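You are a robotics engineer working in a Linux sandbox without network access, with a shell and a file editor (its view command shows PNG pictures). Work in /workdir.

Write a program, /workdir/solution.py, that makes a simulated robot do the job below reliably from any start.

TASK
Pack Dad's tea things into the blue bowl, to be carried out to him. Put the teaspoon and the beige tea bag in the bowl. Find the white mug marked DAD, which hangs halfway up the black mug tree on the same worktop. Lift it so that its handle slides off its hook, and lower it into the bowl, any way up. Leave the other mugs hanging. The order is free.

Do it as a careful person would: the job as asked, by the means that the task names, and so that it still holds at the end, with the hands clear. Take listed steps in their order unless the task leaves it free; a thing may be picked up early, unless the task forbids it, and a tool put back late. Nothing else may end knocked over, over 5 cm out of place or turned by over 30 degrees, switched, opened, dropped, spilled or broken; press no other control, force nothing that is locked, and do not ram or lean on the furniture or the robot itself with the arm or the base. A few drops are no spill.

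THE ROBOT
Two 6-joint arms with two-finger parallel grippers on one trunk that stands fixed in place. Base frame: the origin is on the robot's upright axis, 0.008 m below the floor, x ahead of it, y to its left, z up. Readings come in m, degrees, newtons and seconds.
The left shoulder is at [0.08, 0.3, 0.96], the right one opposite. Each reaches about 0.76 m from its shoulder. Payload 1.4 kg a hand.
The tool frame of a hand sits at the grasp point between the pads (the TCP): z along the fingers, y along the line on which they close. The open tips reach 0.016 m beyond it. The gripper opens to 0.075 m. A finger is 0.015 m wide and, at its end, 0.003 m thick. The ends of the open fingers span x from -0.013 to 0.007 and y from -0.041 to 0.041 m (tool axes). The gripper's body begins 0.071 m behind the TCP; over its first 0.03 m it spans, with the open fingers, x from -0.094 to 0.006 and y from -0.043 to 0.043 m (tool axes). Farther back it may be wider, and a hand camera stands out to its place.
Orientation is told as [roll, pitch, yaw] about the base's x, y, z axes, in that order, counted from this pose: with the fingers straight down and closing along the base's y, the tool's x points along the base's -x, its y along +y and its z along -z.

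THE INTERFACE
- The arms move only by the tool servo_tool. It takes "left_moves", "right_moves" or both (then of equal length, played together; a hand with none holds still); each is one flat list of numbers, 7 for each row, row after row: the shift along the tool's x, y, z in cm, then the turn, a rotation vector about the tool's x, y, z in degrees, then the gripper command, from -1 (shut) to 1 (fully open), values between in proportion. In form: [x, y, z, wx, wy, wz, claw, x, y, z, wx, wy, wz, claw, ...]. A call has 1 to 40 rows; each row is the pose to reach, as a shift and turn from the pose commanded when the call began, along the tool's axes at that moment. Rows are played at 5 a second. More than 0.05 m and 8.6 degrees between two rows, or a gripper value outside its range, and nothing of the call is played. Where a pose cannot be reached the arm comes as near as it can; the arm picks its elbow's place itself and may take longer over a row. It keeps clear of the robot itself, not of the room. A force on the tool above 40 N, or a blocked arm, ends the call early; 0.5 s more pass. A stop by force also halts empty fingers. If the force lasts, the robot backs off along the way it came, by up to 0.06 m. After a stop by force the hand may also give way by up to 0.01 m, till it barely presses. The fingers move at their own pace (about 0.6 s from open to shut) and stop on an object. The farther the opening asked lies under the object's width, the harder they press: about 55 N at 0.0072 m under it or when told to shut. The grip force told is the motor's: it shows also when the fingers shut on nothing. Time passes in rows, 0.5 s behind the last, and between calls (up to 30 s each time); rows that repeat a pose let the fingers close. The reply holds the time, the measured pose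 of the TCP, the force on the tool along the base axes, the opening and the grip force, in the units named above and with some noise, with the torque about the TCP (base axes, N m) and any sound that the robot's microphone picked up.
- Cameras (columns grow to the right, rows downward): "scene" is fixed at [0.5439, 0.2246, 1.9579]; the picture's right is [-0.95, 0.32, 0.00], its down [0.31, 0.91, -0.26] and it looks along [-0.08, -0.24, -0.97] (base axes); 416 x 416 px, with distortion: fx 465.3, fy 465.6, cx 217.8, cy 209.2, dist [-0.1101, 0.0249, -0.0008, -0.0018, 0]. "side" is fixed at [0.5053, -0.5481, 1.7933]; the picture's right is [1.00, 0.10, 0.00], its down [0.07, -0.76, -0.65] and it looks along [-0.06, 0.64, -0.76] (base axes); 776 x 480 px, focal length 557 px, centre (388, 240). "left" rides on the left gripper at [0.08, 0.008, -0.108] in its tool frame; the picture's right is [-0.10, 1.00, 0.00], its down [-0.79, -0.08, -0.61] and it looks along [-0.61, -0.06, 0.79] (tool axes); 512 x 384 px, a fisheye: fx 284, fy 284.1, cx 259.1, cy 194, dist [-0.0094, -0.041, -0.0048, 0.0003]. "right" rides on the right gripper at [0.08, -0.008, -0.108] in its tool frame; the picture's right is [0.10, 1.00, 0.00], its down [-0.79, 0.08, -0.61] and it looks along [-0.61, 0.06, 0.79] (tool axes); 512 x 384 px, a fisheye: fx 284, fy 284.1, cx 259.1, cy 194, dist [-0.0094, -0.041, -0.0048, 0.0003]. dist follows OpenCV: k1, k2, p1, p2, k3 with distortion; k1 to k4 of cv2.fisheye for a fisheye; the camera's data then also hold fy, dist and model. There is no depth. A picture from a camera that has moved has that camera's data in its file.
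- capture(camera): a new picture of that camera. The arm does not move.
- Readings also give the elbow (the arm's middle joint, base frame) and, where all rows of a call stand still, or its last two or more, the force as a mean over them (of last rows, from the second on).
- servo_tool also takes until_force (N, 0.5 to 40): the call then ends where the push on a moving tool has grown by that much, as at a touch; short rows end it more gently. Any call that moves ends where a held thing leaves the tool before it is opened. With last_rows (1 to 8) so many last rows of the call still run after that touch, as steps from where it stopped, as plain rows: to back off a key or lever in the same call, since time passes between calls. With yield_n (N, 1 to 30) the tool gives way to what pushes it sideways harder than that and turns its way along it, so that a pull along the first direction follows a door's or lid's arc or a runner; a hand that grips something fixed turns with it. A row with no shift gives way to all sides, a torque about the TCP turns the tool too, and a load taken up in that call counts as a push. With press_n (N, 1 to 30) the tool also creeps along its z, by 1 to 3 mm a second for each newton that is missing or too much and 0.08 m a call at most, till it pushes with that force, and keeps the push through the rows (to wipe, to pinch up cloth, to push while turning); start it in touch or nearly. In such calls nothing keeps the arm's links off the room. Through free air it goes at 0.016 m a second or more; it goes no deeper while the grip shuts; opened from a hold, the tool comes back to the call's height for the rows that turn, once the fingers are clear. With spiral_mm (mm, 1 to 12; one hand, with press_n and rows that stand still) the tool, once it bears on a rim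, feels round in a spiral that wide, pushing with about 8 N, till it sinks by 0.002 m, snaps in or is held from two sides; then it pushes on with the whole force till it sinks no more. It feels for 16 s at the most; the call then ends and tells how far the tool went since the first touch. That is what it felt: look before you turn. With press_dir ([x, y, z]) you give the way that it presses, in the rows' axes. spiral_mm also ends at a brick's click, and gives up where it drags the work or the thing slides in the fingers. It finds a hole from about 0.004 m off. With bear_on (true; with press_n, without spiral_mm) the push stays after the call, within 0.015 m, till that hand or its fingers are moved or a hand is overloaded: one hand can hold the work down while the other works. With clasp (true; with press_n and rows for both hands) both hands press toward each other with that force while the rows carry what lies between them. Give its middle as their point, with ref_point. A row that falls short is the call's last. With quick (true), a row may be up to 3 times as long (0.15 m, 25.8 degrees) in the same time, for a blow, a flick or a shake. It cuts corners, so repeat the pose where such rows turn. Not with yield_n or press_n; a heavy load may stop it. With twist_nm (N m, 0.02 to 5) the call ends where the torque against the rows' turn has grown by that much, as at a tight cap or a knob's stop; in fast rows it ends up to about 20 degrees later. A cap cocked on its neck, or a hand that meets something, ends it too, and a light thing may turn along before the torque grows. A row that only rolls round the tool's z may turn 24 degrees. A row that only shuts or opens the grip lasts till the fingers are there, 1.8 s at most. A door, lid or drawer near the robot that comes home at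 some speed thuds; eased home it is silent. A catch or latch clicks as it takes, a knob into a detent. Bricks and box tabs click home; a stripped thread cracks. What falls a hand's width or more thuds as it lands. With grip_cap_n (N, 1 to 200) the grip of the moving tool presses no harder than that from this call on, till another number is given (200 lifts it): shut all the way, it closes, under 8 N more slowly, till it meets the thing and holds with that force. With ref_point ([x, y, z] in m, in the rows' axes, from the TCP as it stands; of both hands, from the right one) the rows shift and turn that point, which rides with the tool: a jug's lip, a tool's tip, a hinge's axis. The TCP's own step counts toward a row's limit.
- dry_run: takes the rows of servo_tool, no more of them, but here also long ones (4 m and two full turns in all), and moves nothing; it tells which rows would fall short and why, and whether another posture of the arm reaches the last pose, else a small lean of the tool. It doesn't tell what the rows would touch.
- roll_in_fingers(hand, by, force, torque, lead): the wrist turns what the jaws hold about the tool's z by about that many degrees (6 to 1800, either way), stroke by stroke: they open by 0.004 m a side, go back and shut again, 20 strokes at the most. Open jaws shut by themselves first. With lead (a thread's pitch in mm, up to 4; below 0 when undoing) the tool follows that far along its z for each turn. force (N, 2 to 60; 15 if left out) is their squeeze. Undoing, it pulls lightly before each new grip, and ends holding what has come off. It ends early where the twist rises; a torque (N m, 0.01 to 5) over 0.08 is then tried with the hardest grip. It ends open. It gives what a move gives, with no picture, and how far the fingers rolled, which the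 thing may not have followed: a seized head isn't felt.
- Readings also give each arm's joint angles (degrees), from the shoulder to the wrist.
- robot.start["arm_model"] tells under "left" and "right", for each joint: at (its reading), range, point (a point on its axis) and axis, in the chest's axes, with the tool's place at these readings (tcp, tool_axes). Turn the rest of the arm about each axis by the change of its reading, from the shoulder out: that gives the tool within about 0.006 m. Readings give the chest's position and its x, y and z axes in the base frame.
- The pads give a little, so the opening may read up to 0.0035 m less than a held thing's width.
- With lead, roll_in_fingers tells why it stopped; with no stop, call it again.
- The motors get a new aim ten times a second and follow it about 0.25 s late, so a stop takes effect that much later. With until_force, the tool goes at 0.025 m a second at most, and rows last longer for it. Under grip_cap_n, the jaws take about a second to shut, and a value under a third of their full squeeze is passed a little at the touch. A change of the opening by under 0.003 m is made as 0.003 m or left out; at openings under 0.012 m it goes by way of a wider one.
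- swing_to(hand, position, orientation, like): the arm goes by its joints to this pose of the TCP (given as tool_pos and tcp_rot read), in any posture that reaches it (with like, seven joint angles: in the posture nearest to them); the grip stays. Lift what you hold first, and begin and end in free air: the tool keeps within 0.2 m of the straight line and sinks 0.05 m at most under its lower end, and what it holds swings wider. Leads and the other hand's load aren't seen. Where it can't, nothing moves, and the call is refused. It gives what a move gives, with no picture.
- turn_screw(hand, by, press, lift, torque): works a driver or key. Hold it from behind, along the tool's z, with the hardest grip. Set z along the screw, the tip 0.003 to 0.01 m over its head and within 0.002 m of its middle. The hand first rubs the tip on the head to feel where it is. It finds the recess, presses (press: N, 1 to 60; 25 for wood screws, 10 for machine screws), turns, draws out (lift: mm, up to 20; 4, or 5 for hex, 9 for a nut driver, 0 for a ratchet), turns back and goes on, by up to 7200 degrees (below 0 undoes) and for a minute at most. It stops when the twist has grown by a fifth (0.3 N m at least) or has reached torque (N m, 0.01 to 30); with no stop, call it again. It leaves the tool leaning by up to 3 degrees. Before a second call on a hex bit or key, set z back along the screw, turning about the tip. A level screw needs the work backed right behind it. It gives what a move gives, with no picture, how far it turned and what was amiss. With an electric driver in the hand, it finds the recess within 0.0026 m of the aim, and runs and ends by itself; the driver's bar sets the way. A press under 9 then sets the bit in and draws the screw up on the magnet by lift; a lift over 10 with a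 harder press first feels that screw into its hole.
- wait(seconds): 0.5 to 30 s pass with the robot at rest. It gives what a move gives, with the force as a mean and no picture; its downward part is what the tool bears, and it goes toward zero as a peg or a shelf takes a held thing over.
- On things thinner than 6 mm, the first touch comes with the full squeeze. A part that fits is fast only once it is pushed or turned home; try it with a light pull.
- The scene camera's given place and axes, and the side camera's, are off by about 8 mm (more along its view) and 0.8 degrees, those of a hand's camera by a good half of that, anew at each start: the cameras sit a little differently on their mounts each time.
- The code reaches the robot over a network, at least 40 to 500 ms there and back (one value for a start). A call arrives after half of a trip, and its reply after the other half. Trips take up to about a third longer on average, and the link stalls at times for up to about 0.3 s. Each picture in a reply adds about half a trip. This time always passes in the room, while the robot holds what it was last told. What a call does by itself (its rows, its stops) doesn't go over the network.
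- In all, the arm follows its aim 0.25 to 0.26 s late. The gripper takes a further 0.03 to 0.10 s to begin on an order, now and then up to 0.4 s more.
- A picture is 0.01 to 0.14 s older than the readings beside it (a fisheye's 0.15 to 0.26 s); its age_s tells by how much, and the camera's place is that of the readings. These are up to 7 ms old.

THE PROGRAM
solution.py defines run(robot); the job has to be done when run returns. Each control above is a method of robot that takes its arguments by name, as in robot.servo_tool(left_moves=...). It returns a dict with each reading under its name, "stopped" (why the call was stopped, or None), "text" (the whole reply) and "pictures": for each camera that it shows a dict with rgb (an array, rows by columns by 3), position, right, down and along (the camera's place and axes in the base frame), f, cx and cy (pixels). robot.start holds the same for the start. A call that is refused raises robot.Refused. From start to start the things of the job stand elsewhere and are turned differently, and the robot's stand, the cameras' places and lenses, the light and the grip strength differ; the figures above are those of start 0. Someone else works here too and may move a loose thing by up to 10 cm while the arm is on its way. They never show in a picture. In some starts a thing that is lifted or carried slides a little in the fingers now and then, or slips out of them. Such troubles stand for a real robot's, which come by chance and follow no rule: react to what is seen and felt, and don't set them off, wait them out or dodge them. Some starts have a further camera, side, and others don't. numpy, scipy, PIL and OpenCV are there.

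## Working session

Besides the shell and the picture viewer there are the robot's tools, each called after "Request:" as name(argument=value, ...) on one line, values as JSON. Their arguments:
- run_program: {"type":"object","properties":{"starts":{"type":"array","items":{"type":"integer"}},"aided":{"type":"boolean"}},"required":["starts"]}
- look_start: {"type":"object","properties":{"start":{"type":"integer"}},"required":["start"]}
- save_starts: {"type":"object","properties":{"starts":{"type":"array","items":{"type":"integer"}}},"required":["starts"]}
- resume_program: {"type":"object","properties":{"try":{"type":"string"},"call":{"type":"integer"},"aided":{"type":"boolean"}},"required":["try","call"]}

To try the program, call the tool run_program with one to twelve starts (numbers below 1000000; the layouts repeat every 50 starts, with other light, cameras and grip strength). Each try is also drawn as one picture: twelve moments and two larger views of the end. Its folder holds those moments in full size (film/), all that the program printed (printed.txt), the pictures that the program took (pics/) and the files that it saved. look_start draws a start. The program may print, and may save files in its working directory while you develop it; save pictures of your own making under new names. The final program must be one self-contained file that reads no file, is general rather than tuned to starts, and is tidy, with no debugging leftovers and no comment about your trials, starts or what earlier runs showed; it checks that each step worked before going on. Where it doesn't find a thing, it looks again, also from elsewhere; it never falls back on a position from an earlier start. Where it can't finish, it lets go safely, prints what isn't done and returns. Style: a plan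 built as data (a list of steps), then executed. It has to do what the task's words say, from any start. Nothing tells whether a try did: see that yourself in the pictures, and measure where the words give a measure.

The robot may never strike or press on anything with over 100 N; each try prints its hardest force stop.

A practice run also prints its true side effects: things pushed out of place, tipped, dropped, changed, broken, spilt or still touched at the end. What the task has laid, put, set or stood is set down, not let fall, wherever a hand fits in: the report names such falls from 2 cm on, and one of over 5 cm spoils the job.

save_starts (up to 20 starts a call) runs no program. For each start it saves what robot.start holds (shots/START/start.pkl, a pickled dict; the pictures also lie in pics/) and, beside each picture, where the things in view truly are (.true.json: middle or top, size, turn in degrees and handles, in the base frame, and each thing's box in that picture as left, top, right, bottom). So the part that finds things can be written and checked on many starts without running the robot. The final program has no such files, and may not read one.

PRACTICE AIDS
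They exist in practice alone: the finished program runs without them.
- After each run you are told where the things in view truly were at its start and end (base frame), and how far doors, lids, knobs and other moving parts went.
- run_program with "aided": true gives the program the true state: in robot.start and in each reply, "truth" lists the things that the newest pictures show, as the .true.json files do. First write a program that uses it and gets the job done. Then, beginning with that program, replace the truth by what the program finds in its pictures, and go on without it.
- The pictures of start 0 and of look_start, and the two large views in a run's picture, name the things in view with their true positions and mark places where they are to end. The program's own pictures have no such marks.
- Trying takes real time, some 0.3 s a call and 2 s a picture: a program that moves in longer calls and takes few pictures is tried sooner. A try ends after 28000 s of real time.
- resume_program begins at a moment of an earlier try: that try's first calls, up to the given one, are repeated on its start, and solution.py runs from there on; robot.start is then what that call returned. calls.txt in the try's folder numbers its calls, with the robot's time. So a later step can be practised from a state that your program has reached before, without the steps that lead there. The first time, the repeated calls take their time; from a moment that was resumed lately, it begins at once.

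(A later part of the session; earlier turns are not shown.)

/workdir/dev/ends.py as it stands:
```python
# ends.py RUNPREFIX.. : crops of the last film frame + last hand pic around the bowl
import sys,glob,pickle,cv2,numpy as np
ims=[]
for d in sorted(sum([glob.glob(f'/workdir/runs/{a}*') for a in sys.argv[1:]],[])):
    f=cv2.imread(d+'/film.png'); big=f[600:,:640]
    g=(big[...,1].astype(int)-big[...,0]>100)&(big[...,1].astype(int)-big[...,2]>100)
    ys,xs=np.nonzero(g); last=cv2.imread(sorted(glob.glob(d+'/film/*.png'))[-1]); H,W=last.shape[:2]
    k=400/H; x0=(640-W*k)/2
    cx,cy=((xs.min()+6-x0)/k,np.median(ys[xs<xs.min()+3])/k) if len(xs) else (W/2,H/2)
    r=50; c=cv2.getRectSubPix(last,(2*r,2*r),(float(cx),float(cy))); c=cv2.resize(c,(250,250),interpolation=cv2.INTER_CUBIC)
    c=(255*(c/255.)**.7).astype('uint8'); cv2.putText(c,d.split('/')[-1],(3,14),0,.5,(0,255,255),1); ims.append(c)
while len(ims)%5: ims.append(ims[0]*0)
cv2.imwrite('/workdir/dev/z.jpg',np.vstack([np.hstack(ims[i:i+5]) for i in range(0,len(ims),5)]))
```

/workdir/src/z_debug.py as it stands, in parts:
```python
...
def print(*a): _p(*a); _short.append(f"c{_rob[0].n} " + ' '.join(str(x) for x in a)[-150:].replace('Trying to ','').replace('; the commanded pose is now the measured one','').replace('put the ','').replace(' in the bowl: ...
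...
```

Request:
run_program(starts=[486,487,488,489,490,491,492,493,494,495,496,497])

```text
start 486: the program ran to its end; ended at 263 s after 119 calls; force stops 0; side effects: none; picture: runs/047_start486/film.png
truly, at the start (base frame, m): teaspoon middle [0.591, -0.15, 0.917], turned 83.0 degrees; cereal bowl middle [0.525, 0.012, 0.944], turned -86.0 degrees; tea bag middle [0.487, 0.236, 0.917], turned 98.0 degrees; mug middle [0.648, 0.142, 1.105], turned 169.0 degrees; microwave stop button middle [0.649, -0.421, 0.961], slid to -0.0 (shut 0.0, open 0.002); microwave start button middle [0.652, -0.465, 0.961], slid to -0.0 (shut 0.0, open 0.002); microwave door middle [0.649, -0.202, 1.057], turned to 0.0 degrees (shut 0.0, open 100.0); microwave time dial middle [0.642, -0.443, 1.062], turned to 0.0 degrees (shut 0.0, open 330.0); mug middle [0.694, 0.201, 0.99], turned 114.0 degrees
truly, at the end (base frame, m): teaspoon middle [0.528, -0.013, 0.957], turned 84.0 degrees; cereal bowl middle [0.525, 0.012, 0.944], turned -86.0 degrees; tea bag middle [0.524, 0.011, 0.924], turned 152.0 degrees; mug middle [0.522, 0.029, 0.989], turned -154.0 degrees; microwave door middle [0.649, -0.202, 1.057], turned to 0.0 degrees (shut 0.0, open 100.0); microwave time dial middle [0.642, -0.443, 1.062], turned to 0.0 degrees (shut 0.0, open 330.0); mug middle [0.694, 0.201, 0.99], turned 114.0 degrees; microwave stop button middle [0.649, -0.421, 0.961], slid to -0.0 (shut 0.0, open 0.002)
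truly, parts that move: microwave stop button slides from 0 (shut) to 2 (open) mm: -0 at the start, -0 to -0 on the way, -0 at the end; microwave start button slides from 0 (shut) to 2 (open) mm: -0 at the start, -0 to -0 on the way, -0 at the end; microwave door turns from 0 (shut) to 100 (open) degrees: 0 at the start, 0 to 0 on the way, 0 at the end; microwave time dial turns from 0 (shut) to 330 (open) degrees: 0 at the start, 0 to 0 on the way, 0 at the end; microwave turntable turns from 0 (shut) to 90 (open) degrees: 0 at the start, 0 to 0 on the way, 0 at the end; pan cupboard door turns from 0 (shut) to 108 (open) degrees: 0 at the start, 0 to 0 on the way, 0 at the end

start 487: the program ran to its end; ended at 194 s after 115 calls; force stops 0; side effects: tea bag was let fall 2 cm into its place; picture: runs/047_start487/film.png
truly, at the start (base frame, m): teaspoon middle [0.547, -0.243, 0.91], turned 43.0 degrees; cereal bowl middle [0.587, -0.071, 0.937], turned -90.0 degrees; tea bag middle [0.492, 0.137, 0.91], turned 144.0 degrees; mug middle [0.72, 0.05, 1.097], turned 165.0 degrees; microwave door middle [0.658, -0.325, 1.05], turned to 0.0 degrees (shut 0.0, open 100.0); microwave stop button middle [0.641, -0.543, 0.953], slid to -0.0 (shut 0.0, open 0.002); microwave start button middle [0.64, -0.587, 0.953], slid to -0.0 (shut 0.0, open 0.002); microwave time dial middle [0.631, -0.565, 1.055], turned to 0.0 degrees (shut 0.0, open 330.0); pan cupboard door middle [0.503, -0.126, 0.505], turned to 0.0 degrees (shut 0.0, open 108.0); mug middle [0.77, 0.104, 0.982], turned 110.0 degrees; microwave turntable middle [0.833, -0.334, 0.955], turned to 0.0 degrees (shut 0.0, open 90.0)
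truly, at the end (base frame, m): teaspoon middle [0.572, -0.06, 0.946], turned -31.0 degrees; cereal bowl middle [0.587, -0.071, 0.937], turned -90.0 degrees; tea bag middle [0.586, -0.071, 0.917], turned 149.0 degrees; mug middle [0.602, -0.064, 0.984], turned 122.0 degrees; microwave door middle [0.658, -0.325, 1.05], turned to 0.0 degrees (shut 0.0, open 100.0)
truly, parts that move: microwave door turns from 0 (shut) to 100 (open) degrees: 0 at the start, 0 to 0 on the way, 0 at the end; microwave stop button slides from 0 (shut) to 2 (open) mm: -0 at the start, -0 to -0 on the way, -0 at the end; microwave start button slides from 0 (shut) to 2 (open) mm: -0 at the start, -0 to -0 on the way, -0 at the end; microwave time dial turns from 0 (shut) to 330 (open) degrees: 0 at the start, 0 to 0 on the way, 0 at the end; pan cupboard door turns from 0 (shut) to 108 (open) degrees: 0 at the start, 0 to 0 on the way, 0 at the end; microwave turntable turns from 0 (shut) to 90 (open) degrees: 0 at the start, 0 to 0 on the way, 0 at the end

start 488: the program ran to its end; ended at 217 s after 120 calls; force stops 0; side effects: none; picture: runs/047_start488/film.png
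truly, at the start (base frame, m): teaspoon middle [0.662, -0.147, 0.919], turned 103.0 degrees; cereal bowl middle [0.558, 0.002, 0.946], turned -41.0 degrees; tea bag middle [0.405, 0.115, 0.919], turned -74.0 degrees; mug middle [0.552, 0.181, 1.107], turned -146.0 degrees; mug middle [0.543, 0.255, 0.992], turned 159.0 degrees; mug tree middle [0.618, 0.226, 1.123], turned -41.0 degrees; mug middle [0.631, 0.147, 0.992], turned -81.0 degrees; mug middle [0.633, 0.306, 1.107], turned 79.0 degrees; pan cupboard door middle [0.535, -0.11, 0.515], turned to 0.0 degrees (shut 0.0, open 108.0)
truly, at the end (base frame, m): teaspoon middle [0.566, -0.033, 0.961], turned 85.0 degrees; cereal bowl middle [0.558, 0.004, 0.946], turned -42.0 degrees; tea bag middle [0.556, -0.019, 0.934], turned -94.0 degrees; mug middle [0.541, 0.01, 0.985], turned -133.0 degrees; mug middle [0.543, 0.255, 0.992], turned 159.0 degrees; mug middle [0.633, 0.306, 1.107], turned 79.0 degrees; mug tree middle [0.618, 0.226, 1.123], turned -41.0 degrees; mug middle [0.631, 0.147, 0.992], turned -81.0 degrees; mug middle [0.694, 0.198, 1.192], turned -21.0 degrees
truly, parts that move: pan cupboard door turns from 0 (shut) to 108 (open) degrees: 0 at the start, 0 to 0 on the way, 0 at the end; microwave door turns from 0 (shut) to 100 (open) degrees: 0 at the start, 0 to 0 on the way, 0 at the end; microwave turntable turns from 0 (shut) to 90 (open) degrees: 0 at the start, 0 to 0 on the way, 0 at the end; microwave time dial turns from 0 (shut) to 330 (open) degrees: 0 at the start, 0 to 0 on the way, 0 at the end; microwave stop button slides from 0 (shut) to 2 (open) mm: -0 at the start, -0 to -0 on the way, -0 at the end; microwave start button slides from 0 (shut) to 2 (open) mm: -0 at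 the start, -0 to -0 on the way, -0 at the end

start 489: the program ran to its end; ended at 244 s after 126 calls; force stops 0; side effects: tea bag was let fall 3 cm into its place; picture: runs/047_start489/film.png
truly, at the start (base frame, m): teaspoon middle [0.498, -0.104, 0.912], turned 58.0 degrees; cereal bowl middle [0.538, 0.164, 0.939], turned -87.0 degrees; tea bag middle [0.545, 0.301, 0.912], turned 1.0 degrees; mug middle [0.664, 0.291, 1.099], turned 168.0 degrees; microwave stop button middle [0.655, -0.345, 0.955], slid to -0.0 (shut 0.0, open 0.002); microwave start button middle [0.657, -0.389, 0.955], slid to -0.0 (shut 0.0, open 0.002); microwave time dial middle [0.647, -0.368, 1.057], turned to 0.0 degrees (shut 0.0, open 330.0); microwave door middle [0.66, -0.127, 1.052], turned to 0.0 degrees (shut 0.0, open 100.0); mug middle [0.694, 0.21, 0.984], turned -127.0 degrees; mug middle [0.711, 0.348, 0.984], turned 113.0 degrees; bakeware cupboard door middle [0.521, -0.457, 0.507], turned to 0.0 degrees (shut 0.0, open 108.0); mug tree middle [0.742, 0.274, 1.116], turned -87.0 degrees
truly, at the end (base frame, m): teaspoon middle [0.53, 0.182, 0.948], turned -57.0 degrees; cereal bowl middle [0.538, 0.164, 0.939], turned -87.0 degrees; tea bag middle [0.536, 0.164, 0.919], turned -55.0 degrees; mug middle [0.527, 0.138, 0.978], turned 177.0 degrees; microwave time dial middle [0.647, -0.368, 1.057], turned to 0.0 degrees (shut 0.0, open 330.0); microwave door middle [0.66, -0.127, 1.052], turned to 0.0 degrees (shut 0.0, open 100.0); microwave stop button middle [0.655, -0.345, 0.955], slid to -0.0 (shut 0.0, open 0.002); microwave start button middle [0.657, -0.389, 0.955], slid to -0.0 (shut 0.0, open 0.002)
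truly, parts that move: microwave stop button slides from 0 (shut) to 2 (open) mm: -0 at the start, -0 to -0 on the way, -0 at the end; microwave start button slides from 0 (shut) to 2 (open) mm: -0 at the start, -0 to -0 on the way, -0 at the end; microwave time dial turns from 0 (shut) to 330 (open) degrees: 0 at the start, 0 to 0 on the way, 0 at the end; microwave door turns from 0 (shut) to 100 (open) degrees: 0 at the start, 0 to 0 on the way, 0 at the end; bakeware cupboard door turns from 0 (shut) to 108 (open) degrees: 0 at the start, 0 to 0 on the way, 0 at the end; microwave turntable turns from 0 (shut) to 90 (open) degrees: 0 at the start, 0 to 0 on the way, 0 at the end; pan cupboard door turns from 0 (shut) to 108 (open) degrees: 0 at the start, 0 to 0 on the way, 0 at the end
Trying to put the tea bag in the bowl: stopped in row 14 (left hand): the held thing left the tool; the commanded pose is now the measured one
The tea bag has fallen into the bowl

start 490: the program ran to its end; ended at 222 s after 123 calls; force stops 0; side effects: none; picture: runs/047_start490/film.png
truly, at the start (base frame, m): teaspoon middle [0.621, -0.183, 0.921], turned -137.0 degrees; cereal bowl middle [0.584, 0.029, 0.948], turned 166.0 degrees; tea bag middle [0.681, 0.182, 0.921], turned 16.0 degrees; mug middle [0.747, 0.162, 1.108], turned 160.0 degrees; microwave stop button middle [0.651, -0.452, 0.964], slid to -0.0 (shut 0.0, open 0.002); microwave start button middle [0.647, -0.496, 0.964], slid to -0.0 (shut 0.0, open 0.002); microwave door middle [0.687, -0.237, 1.061], turned to 0.0 degrees (shut 0.0, open 100.0); microwave time dial middle [0.64, -0.473, 1.066], turned to 0.0 degrees (shut 0.0, open 330.0); mug middle [0.802, 0.212, 0.993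], turned 105.0 degrees; mug middle [0.765, 0.077, 0.993], turned -135.0 degrees
truly, at the end (base frame, m): teaspoon middle [0.609, 0.038, 0.958], turned -177.0 degrees; cereal bowl middle [0.584, 0.029, 0.948], turned 166.0 degrees; tea bag middle [0.597, 0.03, 0.933], turned -13.0 degrees; mug middle [0.561, 0.038, 0.987], turned 91.0 degrees
truly, parts that move: microwave stop button slides from 0 (shut) to 2 (open) mm: -0 at the start, -0 to -0 on the way, -0 at the end; microwave start button slides from 0 (shut) to 2 (open) mm: -0 at the start, -0 to -0 on the way, -0 at the end; microwave door turns from 0 (shut) to 100 (open) degrees: 0 at the start, 0 to 0 on the way, 0 at the end; microwave time dial turns from 0 (shut) to 330 (open) degrees: 0 at the start, 0 to 0 on the way, 0 at the end; microwave turntable turns from 0 (shut) to 90 (open) degrees: 0 at the start, 0 to 0 on the way, 0 at the end; pan cupboard door turns from 0 (shut) to 108 (open) degrees: 0 at the start, 0 to 0 on the way, 0 at the end

start 491: the program ran to its end; ended at 225 s after 125 calls; force stops 0; side effects: none; picture: runs/047_start491/film.png
truly, at the start (base frame, m): teaspoon middle [0.554, -0.083, 0.916], turned 22.0 degrees; cereal bowl middle [0.629, 0.11, 0.944], turned 95.0 degrees; tea bag middle [0.545, 0.233, 0.916], turned 177.0 degrees; mug middle [0.765, 0.164, 1.104], turned 166.0 degrees; microwave stop button middle [0.688, -0.429, 0.96], slid to -0.0 (shut 0.0, open 0.002); microwave start button middle [0.689, -0.473, 0.96], slid to -0.0 (shut 0.0, open 0.002); microwave door middle [0.7, -0.212, 1.056], turned to 0.0 degrees (shut 0.0, open 100.0); microwave time dial middle [0.679, -0.452, 1.062], turned to 0.0 degrees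 (shut 0.0, open 330.0); mug middle [0.814, 0.22, 0.989], turned 111.0 degrees
truly, at the end (base frame, m): teaspoon middle [0.628, 0.074, 0.959], turned 42.0 degrees; cereal bowl middle [0.631, 0.11, 0.944], turned 95.0 degrees; tea bag middle [0.63, 0.11, 0.923], turned 166.0 degrees; mug middle [0.628, 0.12, 0.987], turned -151.0 degrees; microwave door middle [0.7, -0.212, 1.056], turned to 0.0 degrees (shut 0.0, open 100.0)
truly, parts that move: microwave stop button slides from 0 (shut) to 2 (open) mm: -0 at the start, -0 to -0 on the way, -0 at the end; microwave start button slides from 0 (shut) to 2 (open) mm: -0 at the start, -0 to -0 on the way, -0 at the end; microwave door turns from 0 (shut) to 100 (open) degrees: 0 at the start, 0 to 0 on the way, 0 at the end; microwave time dial turns from 0 (shut) to 330 (open) degrees: 0 at the start, 0 to 0 on the way, 0 at the end; microwave turntable turns from 0 (shut) to 90 (open) degrees: 0 at the start, 0 to 0 on the way, 0 at the end; pan cupboard door turns from 0 (shut) to 108 (open) degrees: 0 at the start, 0 to 0 on the way, 0 at the end

start 492: the program ran to its end; ended at 240 s after 126 calls; force stops 0; side effects: none; picture: runs/047_start492/film.png
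truly, at the start (base frame, m): teaspoon middle [0.54, -0.169, 0.912], turned -62.0 degrees; cereal bowl middle [0.546, -0.004, 0.939], turned -174.0 degrees; tea bag middle [0.61, 0.143, 0.912], turned 12.0 degrees; mug middle [0.732, 0.106, 1.1], turned 162.0 degrees; microwave stop button middle [0.616, -0.481, 0.956], slid to -0.0 (shut 0.0, open 0.002); microwave door middle [0.644, -0.265, 1.052], turned to 0.0 degrees (shut 0.0, open 100.0); microwave start button middle [0.613, -0.525, 0.956], slid to -0.0 (shut 0.0, open 0.002); microwave time dial middle [0.605, -0.502, 1.057], turned to 0.0 degrees (shut 0.0, open 330.0); mug middle [0.785, 0.158, 0.985], turned 107.0 degrees
truly, at the end (base frame, m): teaspoon middle [0.56, -0.04, 0.957], turned 101.0 degrees; cereal bowl middle [0.546, -0.004, 0.939], turned -174.0 degrees; tea bag middle [0.546, -0.004, 0.919], turned -30.0 degrees; mug middle [0.525, 0.008, 0.982], turned -143.0 degrees; microwave door middle [0.644, -0.265, 1.052], turned to 0.0 degrees (shut 0.0, open 100.0); microwave time dial middle [0.605, -0.502, 1.057], turned to 0.0 degrees (shut 0.0, open 330.0); microwave stop button middle [0.616, -0.481, 0.956], slid to -0.0 (shut 0.0, open 0.002)
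truly, parts that move: microwave stop button slides from 0 (shut) to 2 (open) mm: -0 at the start, -0 to -0 on the way, -0 at the end; microwave door turns from 0 (shut) to 100 (open) degrees: 0 at the start, 0 to 0 on the way, 0 at the end; microwave start button slides from 0 (shut) to 2 (open) mm: -0 at the start, -0 to -0 on the way, -0 at the end; microwave time dial turns from 0 (shut) to 330 (open) degrees: 0 at the start, 0 to 0 on the way, 0 at the end; microwave turntable turns from 0 (shut) to 90 (open) degrees: 0 at the start, 0 to 0 on the way, 0 at the end; pan cupboard door turns from 0 (shut) to 108 (open) degrees: 0 at the start, 0 to 0 on the way, 0 at the end

start 493: the program ran to its end; ended at 209 s after 121 calls; force stops 0; side effects: none; picture: runs/047_start493/film.png
truly, at the start (base frame, m): teaspoon middle [0.686, -0.173, 0.919], turned -141.0 degrees; cereal bowl middle [0.579, -0.02, 0.946], turned -45.0 degrees; tea bag middle [0.496, 0.069, 0.919], turned -143.0 degrees; mug middle [0.587, 0.159, 1.107], turned -150.0 degrees; mug middle [0.584, 0.234, 0.992], turned 155.0 degrees; mug tree middle [0.657, 0.199, 1.123], turned -45.0 degrees; mug middle [0.664, 0.119, 0.992], turned -85.0 degrees; mug middle [0.678, 0.277, 1.107], turned 75.0 degrees
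truly, at the end (base frame, m): teaspoon middle [0.592, -0.005, 0.956], turned -119.0 degrees; cereal bowl middle [0.579, -0.02, 0.946], turned -45.0 degrees; tea bag middle [0.579, -0.019, 0.926], turned -121.0 degrees; mug middle [0.553, -0.02, 0.987], turned 109.0 degrees; mug middle [0.584, 0.234, 0.992], turned 155.0 degrees; mug middle [0.678, 0.277, 1.107], turned 75.0 degrees; mug tree middle [0.657, 0.199, 1.123], turned -45.0 degrees; mug middle [0.664, 0.119, 0.992], turned -85.0 degrees
truly, parts that move: microwave door turns from 0 (shut) to 100 (open) degrees: 0 at the start, 0 to 0 on the way, 0 at the end; microwave turntable turns from 0 (shut) to 90 (open) degrees: 0 at the start, 0 to 0 on the way, 0 at the end; microwave time dial turns from 0 (shut) to 330 (open) degrees: 0 at the start, 0 to 0 on the way, 0 at the end; microwave stop button slides from 0 (shut) to 2 (open) mm: -0 at the start, -0 to -0 on the way, -0 at the end; microwave start button slides from 0 (shut) to 2 (open) mm: -0 at the start, -0 to -0 on the way, -0 at the end; pan cupboard door turns from 0 (shut) to 108 (open) degrees: 0 at the start, 0 to 0 on the way, 0 at the end

start 494: the program ran to its end; ended at 231 s after 118 calls; force stops 0; side effects: none; picture: runs/047_start494/film.png
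truly, at the start (base frame, m): teaspoon middle [0.504, -0.319, 0.911], turned 111.0 degrees; cereal bowl middle [0.53, -0.107, 0.938], turned 172.0 degrees; tea bag middle [0.56, 0.176, 0.911], turned -119.0 degrees; mug middle [0.677, 0.051, 1.098], turned 160.0 degrees; microwave stop button middle [0.589, -0.504, 0.954], slid to -0.0 (shut 0.0, open 0.002); microwave door middle [0.624, -0.289, 1.051], turned to 0.0 degrees (shut 0.0, open 100.0); microwave start button middle [0.586, -0.548, 0.954], slid to -0.0 (shut 0.0, open 0.002); microwave time dial middle [0.579, -0.525, 1.056], turned to 0.0 degrees (shut 0.0, open 330.0); mug middle [0.731, 0.101, 0.983], turned 105.0 degrees
truly, at the end (base frame, m): teaspoon middle [0.556, -0.095, 0.953], turned -149.0 degrees; cereal bowl middle [0.529, -0.107, 0.938], turned 171.0 degrees; tea bag middle [0.53, -0.106, 0.918], turned -134.0 degrees; mug middle [0.512, -0.11, 0.982], turned 89.0 degrees; microwave door middle [0.624, -0.289, 1.051], turned to 0.0 degrees (shut 0.0, open 100.0); microwave time dial middle [0.579, -0.525, 1.056], turned to 0.0 degrees (shut 0.0, open 330.0)
truly, parts that move: microwave stop button slides from 0 (shut) to 2 (open) mm: -0 at the start, -0 to -0 on the way, -0 at the end; microwave door turns from 0 (shut) to 100 (open) degrees: 0 at the start, 0 to 0 on the way, 0 at the end; microwave start button slides from 0 (shut) to 2 (open) mm: -0 at the start, -0 to -0 on the way, -0 at the end; microwave time dial turns from 0 (shut) to 330 (open) degrees: 0 at the start, 0 to 0 on the way, 0 at the end; microwave turntable turns from 0 (shut) to 90 (open) degrees: 0 at the start, 0 to 0 on the way, 0 at the end; pan cupboard door turns from 0 (shut) to 108 (open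) degrees: 0 at the start, 0 to 0 on the way, 0 at the end

start 495: the program ran to its end; ended at 215 s after 119 calls; force stops 0; side effects: none; picture: runs/047_start495/film.png
truly, at the start (base frame, m): teaspoon middle [0.527, -0.114, 0.92], turned -14.0 degrees; cereal bowl middle [0.557, 0.049, 0.948], turned 88.0 degrees; tea bag middle [0.562, 0.255, 0.92], turned -119.0 degrees; mug middle [0.733, 0.214, 1.108], turned 165.0 degrees; microwave stop button middle [0.636, -0.379, 0.964], slid to -0.0 (shut 0.0, open 0.002); microwave start button middle [0.636, -0.423, 0.964], slid to -0.0 (shut 0.0, open 0.002); microwave time dial middle [0.627, -0.401, 1.066], turned to 0.0 degrees (shut 0.0, open 330.0); microwave door middle [0.652, -0.161, 1.06], turned to 0.0 degrees (shut 0.0, open 100.0); mug middle [0.783, 0.268, 0.993], turned 110.0 degrees; mug middle [0.759, 0.131, 0.993], turned -130.0 degrees; bakeware cupboard door middle [0.497, -0.484, 0.516], turned to 0.0 degrees (shut 0.0, open 108.0); mug tree middle [0.81, 0.193, 1.124], turned -90.0 degrees
truly, at the end (base frame, m): teaspoon middle [0.539, 0.054, 0.957], turned -9.0 degrees; cereal bowl middle [0.557, 0.049, 0.948], turned 88.0 degrees; tea bag middle [0.556, 0.049, 0.927], turned -88.0 degrees; mug middle [0.566, 0.041, 0.999], turned 119.0 degrees; microwave door middle [0.652, -0.161, 1.06], turned to 0.0 degrees (shut 0.0, open 100.0); microwave time dial middle [0.627, -0.401, 1.066], turned to 0.0 degrees (shut 0.0, open 330.0); microwave stop button middle [0.636, -0.379, 0.964], slid to -0.0 (shut 0.0, open 0.002); microwave start button middle [0.636, -0.423, 0.964], slid to -0.0 (shut 0.0, open 0.002)
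truly, parts that move: microwave stop button slides from 0 (shut) to 2 (open) mm: -0 at the start, -0 to -0 on the way, -0 at the end; microwave start button slides from 0 (shut) to 2 (open) mm: -0 at the start, -0 to -0 on the way, -0 at the end; microwave time dial turns from 0 (shut) to 330 (open) degrees: 0 at the start, 0 to 0 on the way, 0 at the end; microwave door turns from 0 (shut) to 100 (open) degrees: 0 at the start, 0 to 0 on the way, 0 at the end; bakeware cupboard door turns from 0 (shut) to 108 (open) degrees: 0 at the start, 0 to 0 on the way, 0 at the end; microwave turntable turns from 0 (shut) to 90 (open) degrees: 0 at the start, 0 to 0 on the way, 0 at the end; pan cupboard door turns from 0 (shut) to 108 (open) degrees: 0 at the start, 0 to 0 on the way, 0 at the end

start 496: the program ran to its end; ended at 278 s after 137 calls; force stops 0; side effects: none; picture: runs/047_start496/film.png
truly, at the start (base frame, m): teaspoon middle [0.492, -0.138, 0.915], turned 97.0 degrees; cereal bowl middle [0.54, 0.063, 0.942], turned -91.0 degrees; tea bag middle [0.492, 0.193, 0.915], turned -156.0 degrees; mug middle [0.673, 0.182, 1.103], turned 164.0 degrees; microwave stop button middle [0.627, -0.38, 0.959], slid to -0.0 (shut 0.0, open 0.002); microwave start button middle [0.626, -0.424, 0.959], slid to -0.0 (shut 0.0, open 0.002); mug middle [0.724, 0.236, 0.988], turned 109.0 degrees; microwave time dial middle [0.617, -0.402, 1.06], turned to 0.0 degrees (shut 0.0, open 330.0); mug middle [0.698, 0.099, 0.988], turned -131.0 degrees; mug tree middle [0.75, 0.16, 1.119], turned -91.0 degrees; microwave door middle [0.645, -0.162, 1.055], turned to 0.0 degrees (shut 0.0, open 100.0)
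truly, at the end (base frame, m): teaspoon middle [0.535, 0.045, 0.952], turned 76.0 degrees; cereal bowl middle [0.54, 0.062, 0.942], turned -91.0 degrees; tea bag middle [0.54, 0.061, 0.922], turned -104.0 degrees; mug middle [0.533, 0.081, 0.987], turned -166.0 degrees; microwave time dial middle [0.617, -0.402, 1.06], turned to 0.0 degrees (shut 0.0, open 330.0); microwave door middle [0.645, -0.162, 1.055], turned to 0.0 degrees (shut 0.0, open 100.0); microwave stop button middle [0.627, -0.38, 0.959], slid to -0.0 (shut 0.0, open 0.002); microwave start button middle [0.626, -0.424, 0.959], slid to -0.0 (shut 0.0, open 0.002)
truly, parts that move: microwave stop button slides from 0 (shut) to 2 (open) mm: -0 at the start, -0 to -0 on the way, -0 at the end; microwave start button slides from 0 (shut) to 2 (open) mm: -0 at the start, -0 to -0 on the way, -0 at the end; microwave time dial turns from 0 (shut) to 330 (open) degrees: 0 at the start, 0 to 0 on the way, 0 at the end; microwave door turns from 0 (shut) to 100 (open) degrees: 0 at the start, 0 to 0 on the way, 0 at the end; microwave turntable turns from 0 (shut) to 90 (open) degrees: 0 at the start, 0 to 0 on the way, 0 at the end; pan cupboard door turns from 0 (shut) to 108 (open) degrees: 0 at the start, 0 to 0 on the way, 0 at the end
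Trying to put the teaspoon in the bowl: the teaspoon lies otherwise than the grip was planned for

start 497: the program ran to its end; ended at 235 s after 118 calls; force stops 0; side effects: none; picture: runs/047_start497/film.png
truly, at the start (base frame, m): teaspoon middle [0.536, -0.165, 0.922], turned 91.0 degrees; cereal bowl middle [0.547, 0.111, 0.949], turned 3.0 degrees; tea bag middle [0.648, 0.255, 0.922], turned 90.0 degrees; mug middle [0.709, 0.242, 1.109], turned 164.0 degrees; microwave stop button middle [0.657, -0.407, 0.965], slid to -0.0 (shut 0.0, open 0.002); microwave start button middle [0.657, -0.451, 0.965], slid to -0.0 (shut 0.0, open 0.002); microwave time dial middle [0.648, -0.429, 1.067], turned to 0.0 degrees (shut 0.0, open 330.0); microwave door middle [0.677, -0.19, 1.062], turned to 0.0 degrees (shut 0.0, open 100.0); mug middle [0.76, 0.296, 0.994], turned 109.0 degrees; mug middle [0.733, 0.159, 0.994], turned -131.0 degrees; mug tree middle [0.786, 0.22, 1.126], turned -91.0 degrees; bakeware cupboard door middle [0.517, -0.51, 0.517], turned to 0.0 degrees (shut 0.0, open 108.0)
truly, at the end (base frame, m): teaspoon middle [0.522, 0.131, 0.961], turned -11.0 degrees; cereal bowl middle [0.547, 0.111, 0.949], turned 3.0 degrees; tea bag middle [0.532, 0.113, 0.935], turned 95.0 degrees; mug middle [0.543, 0.088, 0.989], turned -170.0 degrees; microwave door middle [0.677, -0.19, 1.062], turned to 0.0 degrees (shut 0.0, open 100.0); microwave time dial middle [0.648, -0.429, 1.067], turned to 0.0 degrees (shut 0.0, open 330.0)
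truly, parts that move: microwave stop button slides from 0 (shut) to 2 (open) mm: -0 at the start, -0 to -0 on the way, -0 at the end; microwave start button slides from 0 (shut) to 2 (open) mm: -0 at the start, -0 to -0 on the way, -0 at the end; microwave time dial turns from 0 (shut) to 330 (open) degrees: 0 at the start, 0 to 0 on the way, 0 at the end; microwave door turns from 0 (shut) to 100 (open) degrees: 0 at the start, 0 to 0 on the way, 0 at the end; bakeware cupboard door turns from 0 (shut) to 108 (open) degrees: 0 at the start, 0 to 0 on the way, 0 at the end; microwave turntable turns from 0 (shut) to 90 (open) degrees: 0 at the start, 0 to 0 on the way, 0 at the end; pan cupboard door turns from 0 (shut) to 108 (open) degrees: 0 at the start, 0 to 0 on the way, 0 at the end
```

```bash
cd /workdir && python3 dev/ends.py 047 && cat runs/047_start487/printed.txt; echo ---; cat runs/047_start489/printed.txt; echo ---; cut -c1-260 runs/047_start487/calls.txt | sed -n 1,70p
```

```text
---
Trying to put the tea bag in the bowl: stopped in row 14 (left hand): the held thing left the tool; the commanded pose is now the measured one
The tea bag has fallen into the bowl
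---
1 0.1 s capture
2 7.3 s servo_tool
3 7.3 s capture
4 13.2 s servo_tool
5 13.2 s capture
6 19.0 s servo_tool
7 19.1 s capture
8 24.6 s servo_tool
9 29.2 s servo_tool
10 29.3 s capture
11 34.3 s servo_tool
12 34.3 s capture
13 34.6 s capture
14 39.4 s servo_tool
15 39.4 s capture
16 41.6 s servo_tool
17 41.7 s capture
18 44.2 s servo_tool
19 44.2 s capture
20 45.5 s servo_tool
21 46.4 s servo_tool
22 47.4 s servo_tool
23 48.3 s servo_tool
24 49.3 s servo_tool
25 50.2 s servo_tool
26 53.2 s servo_tool
27 54.3 s servo_tool
28 56.5 s servo_tool
29 56.5 s capture
30 60.2 s servo_tool
31 60.3 s capture
32 64.1 s servo_tool
33 65.1 s servo_tool
34 66.0 s servo_tool
35 66.1 s capture
36 68.5 s servo_tool
37 70.2 s servo_tool
38 72.8 s servo_tool
39 78.4 s servo_tool
40 78.4 s capture
41 78.6 s capture
42 78.8 s capture
43 84.1 s servo_tool
44 84.2 s capture
45 86.3 s servo_tool
46 86.4 s capture
47 88.6 s servo_tool
48 88.7 s capture
49 89.8 s servo_tool
50 90.7 s servo_tool
51 91.7 s servo_tool
52 92.8 s servo_tool
53 93.8 s servo_tool
54 94.8 s servo_tool
55 95.7 s servo_tool
56 96.7 s servo_tool
57 99.0 s servo_tool
58 100.2 s servo_tool
59 102.3 s servo_tool
60 102.4 s capture
61 102.6 s capture
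62 107.9 s servo_tool
63 112.1 s servo_tool
64 112.1 s capture
65 116.1 s servo_tool
66 117.1 s servo_tool
67 117.1 s capture
68 119.9 s servo_tool
69 121.7 s servo_tool
70 124.2 s servo_tool
```

View /workdir/dev/z.jpg

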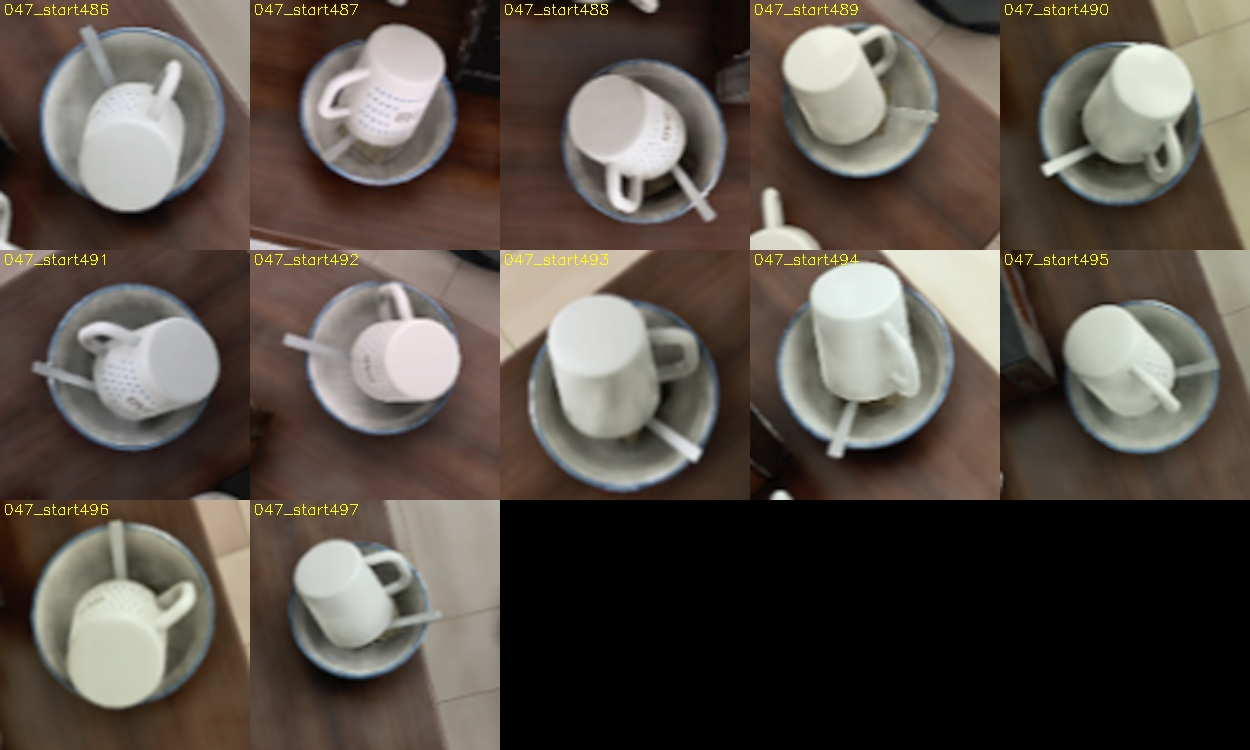

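```bash
cd /workdir && ls runs/047_start487/pics | grep png | head -20 && python3 - <<'E'
import cv2,glob,numpy as np
fs=sorted(glob.glob('runs/047_start487/pics/*.png'))
print(len(fs))
sel=fs[9:15]
ims=[]
for f in sel:
    im=cv2.resize(cv2.imread(f),(512,384)); cv2.putText(im,f.split('/')[-1],(3,16),0,.6,(0,255,255),1); ims.append(im)
cv2.imwrite('dev/z2.jpg',np.vstack([np.hstack(ims[:3]),np.hstack(ims[3:])]))
E
grep -n -A32 "def set_down" solution.py; cmp solution.py dev/final_046.py && echo same
```

```text
000_left.png
000_right.png
000_scene.png
000_side.png
001_scene.png
004_left.png
007_right.png
010_left.png
014_right.png
017_scene.png
018_scene.png
020_left.png
023_left.png
025_left.png
037_scene.png
039_left.png
044_left.png
051_scene.png
052_scene.png
053_scene.png
42
1572:    def set_down(self, name):
1573-        """Take the thing over the rim, lower it into the bowl and let go."""
1574-        arm = self.arm
1575-        above, low = self.over_placing(OVER_RIM[name]), self.over_placing(0.025)
1576-        if name == "mug":
1577-            arm.glide(above, within=0.003)
1578-        else:
1579-            arm.play(np.vstack([between(arm.tool(), above, 60), between(above, low, 30)]), 0.022)
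1580-        arm.glide(low, step=0.008, within=0.003)
1581-        if self.look(arm.side, "bowl") is False or apart(self.over_placing(0.025), low)[0] > 0.012:
1582-            raise Setback("the bowl has moved")
1583-        if name != "mug":
1584-            arm.glide(self.over_placing(0.001), step=0.005)
1585-        elif arm.lower(self.over_placing(0), doubt=0.025) > 0.03:
1586-            raise Setback("the mug does not go into the bowl")
1587-        self.check_hold(name)
1588-        self.let_go(name, "bowl")
1589-
1590-    def let_go(self, name, bearer="worktop"):
1591-        self.arm.bear(0.0)
1592-        self.world.put(name, self.world.pose(name), spread(0.008, 10), bearer)
1593-        self.arm.jaws(min(self.world.width[self.arm.side] + SLACK, FULL_OPENING), GRIP_FORCE[name])
1594-        self.arm.glide(choose_retreat(self.world, self.arm.side, 0.07))
1595-
1596-    def put_back(self, name):
1597-        """Leave the held thing where it was taken."""
1598-        arm = self.arm
1599-        if self.lifted:
1600-            arm.travel(self.way_back[-1])
1601-        for pose in self.way_back[:0:-1]:
1602-            arm.glide(pose, within=0.005)
1603-        arm.glide(along(Z, 0.012) @ self.way_back[0], step=0.008)
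1604-        arm.lower(self.way_back[0], doubt=0.01)
same
```

View /workdir/dev/z2.jpg

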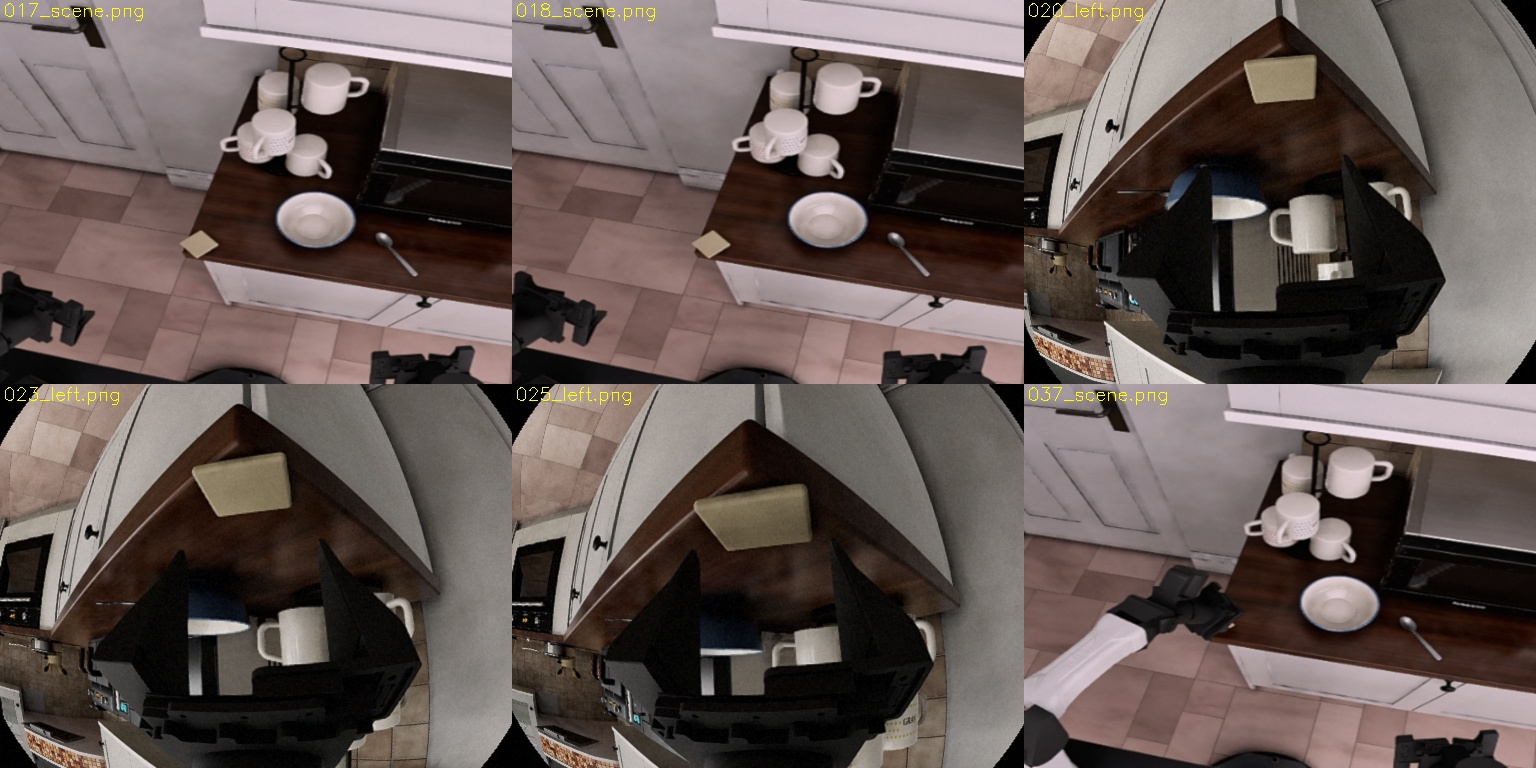

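```bash
cd /workdir && python3 - <<'E'
import cv2,numpy as np
ims=[]
for n in ['039_left','044_left','051_scene']:
    im=cv2.resize(cv2.imread(f'runs/047_start487/pics/{n}.png'),(512,384)); cv2.putText(im,n,(3,16),0,.6,(0,255,255),1); ims.append(im)
cv2.imwrite('dev/z3.jpg',np.hstack(ims))
E
```

```text
(no output)
```

View /workdir/dev/z3.jpg

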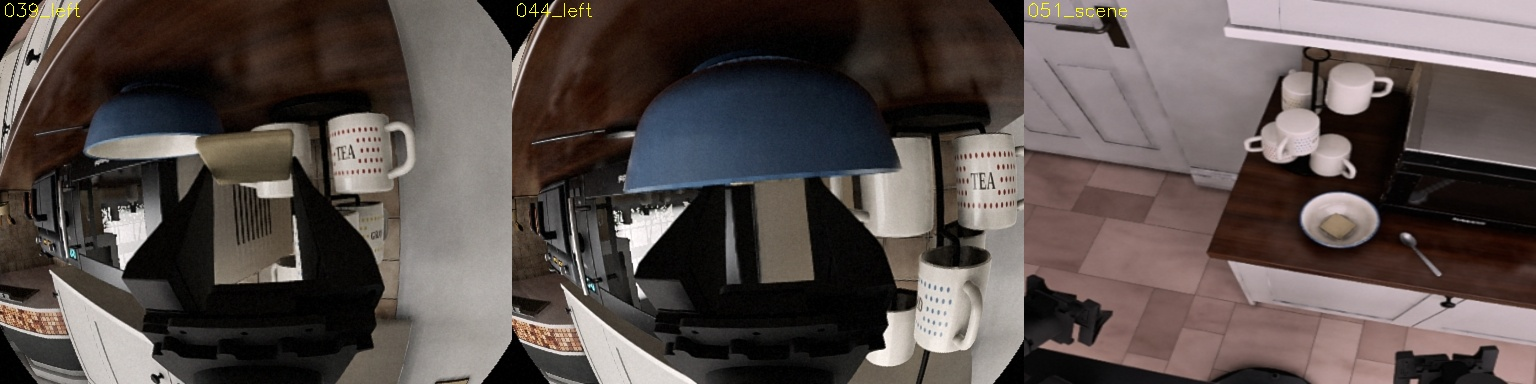

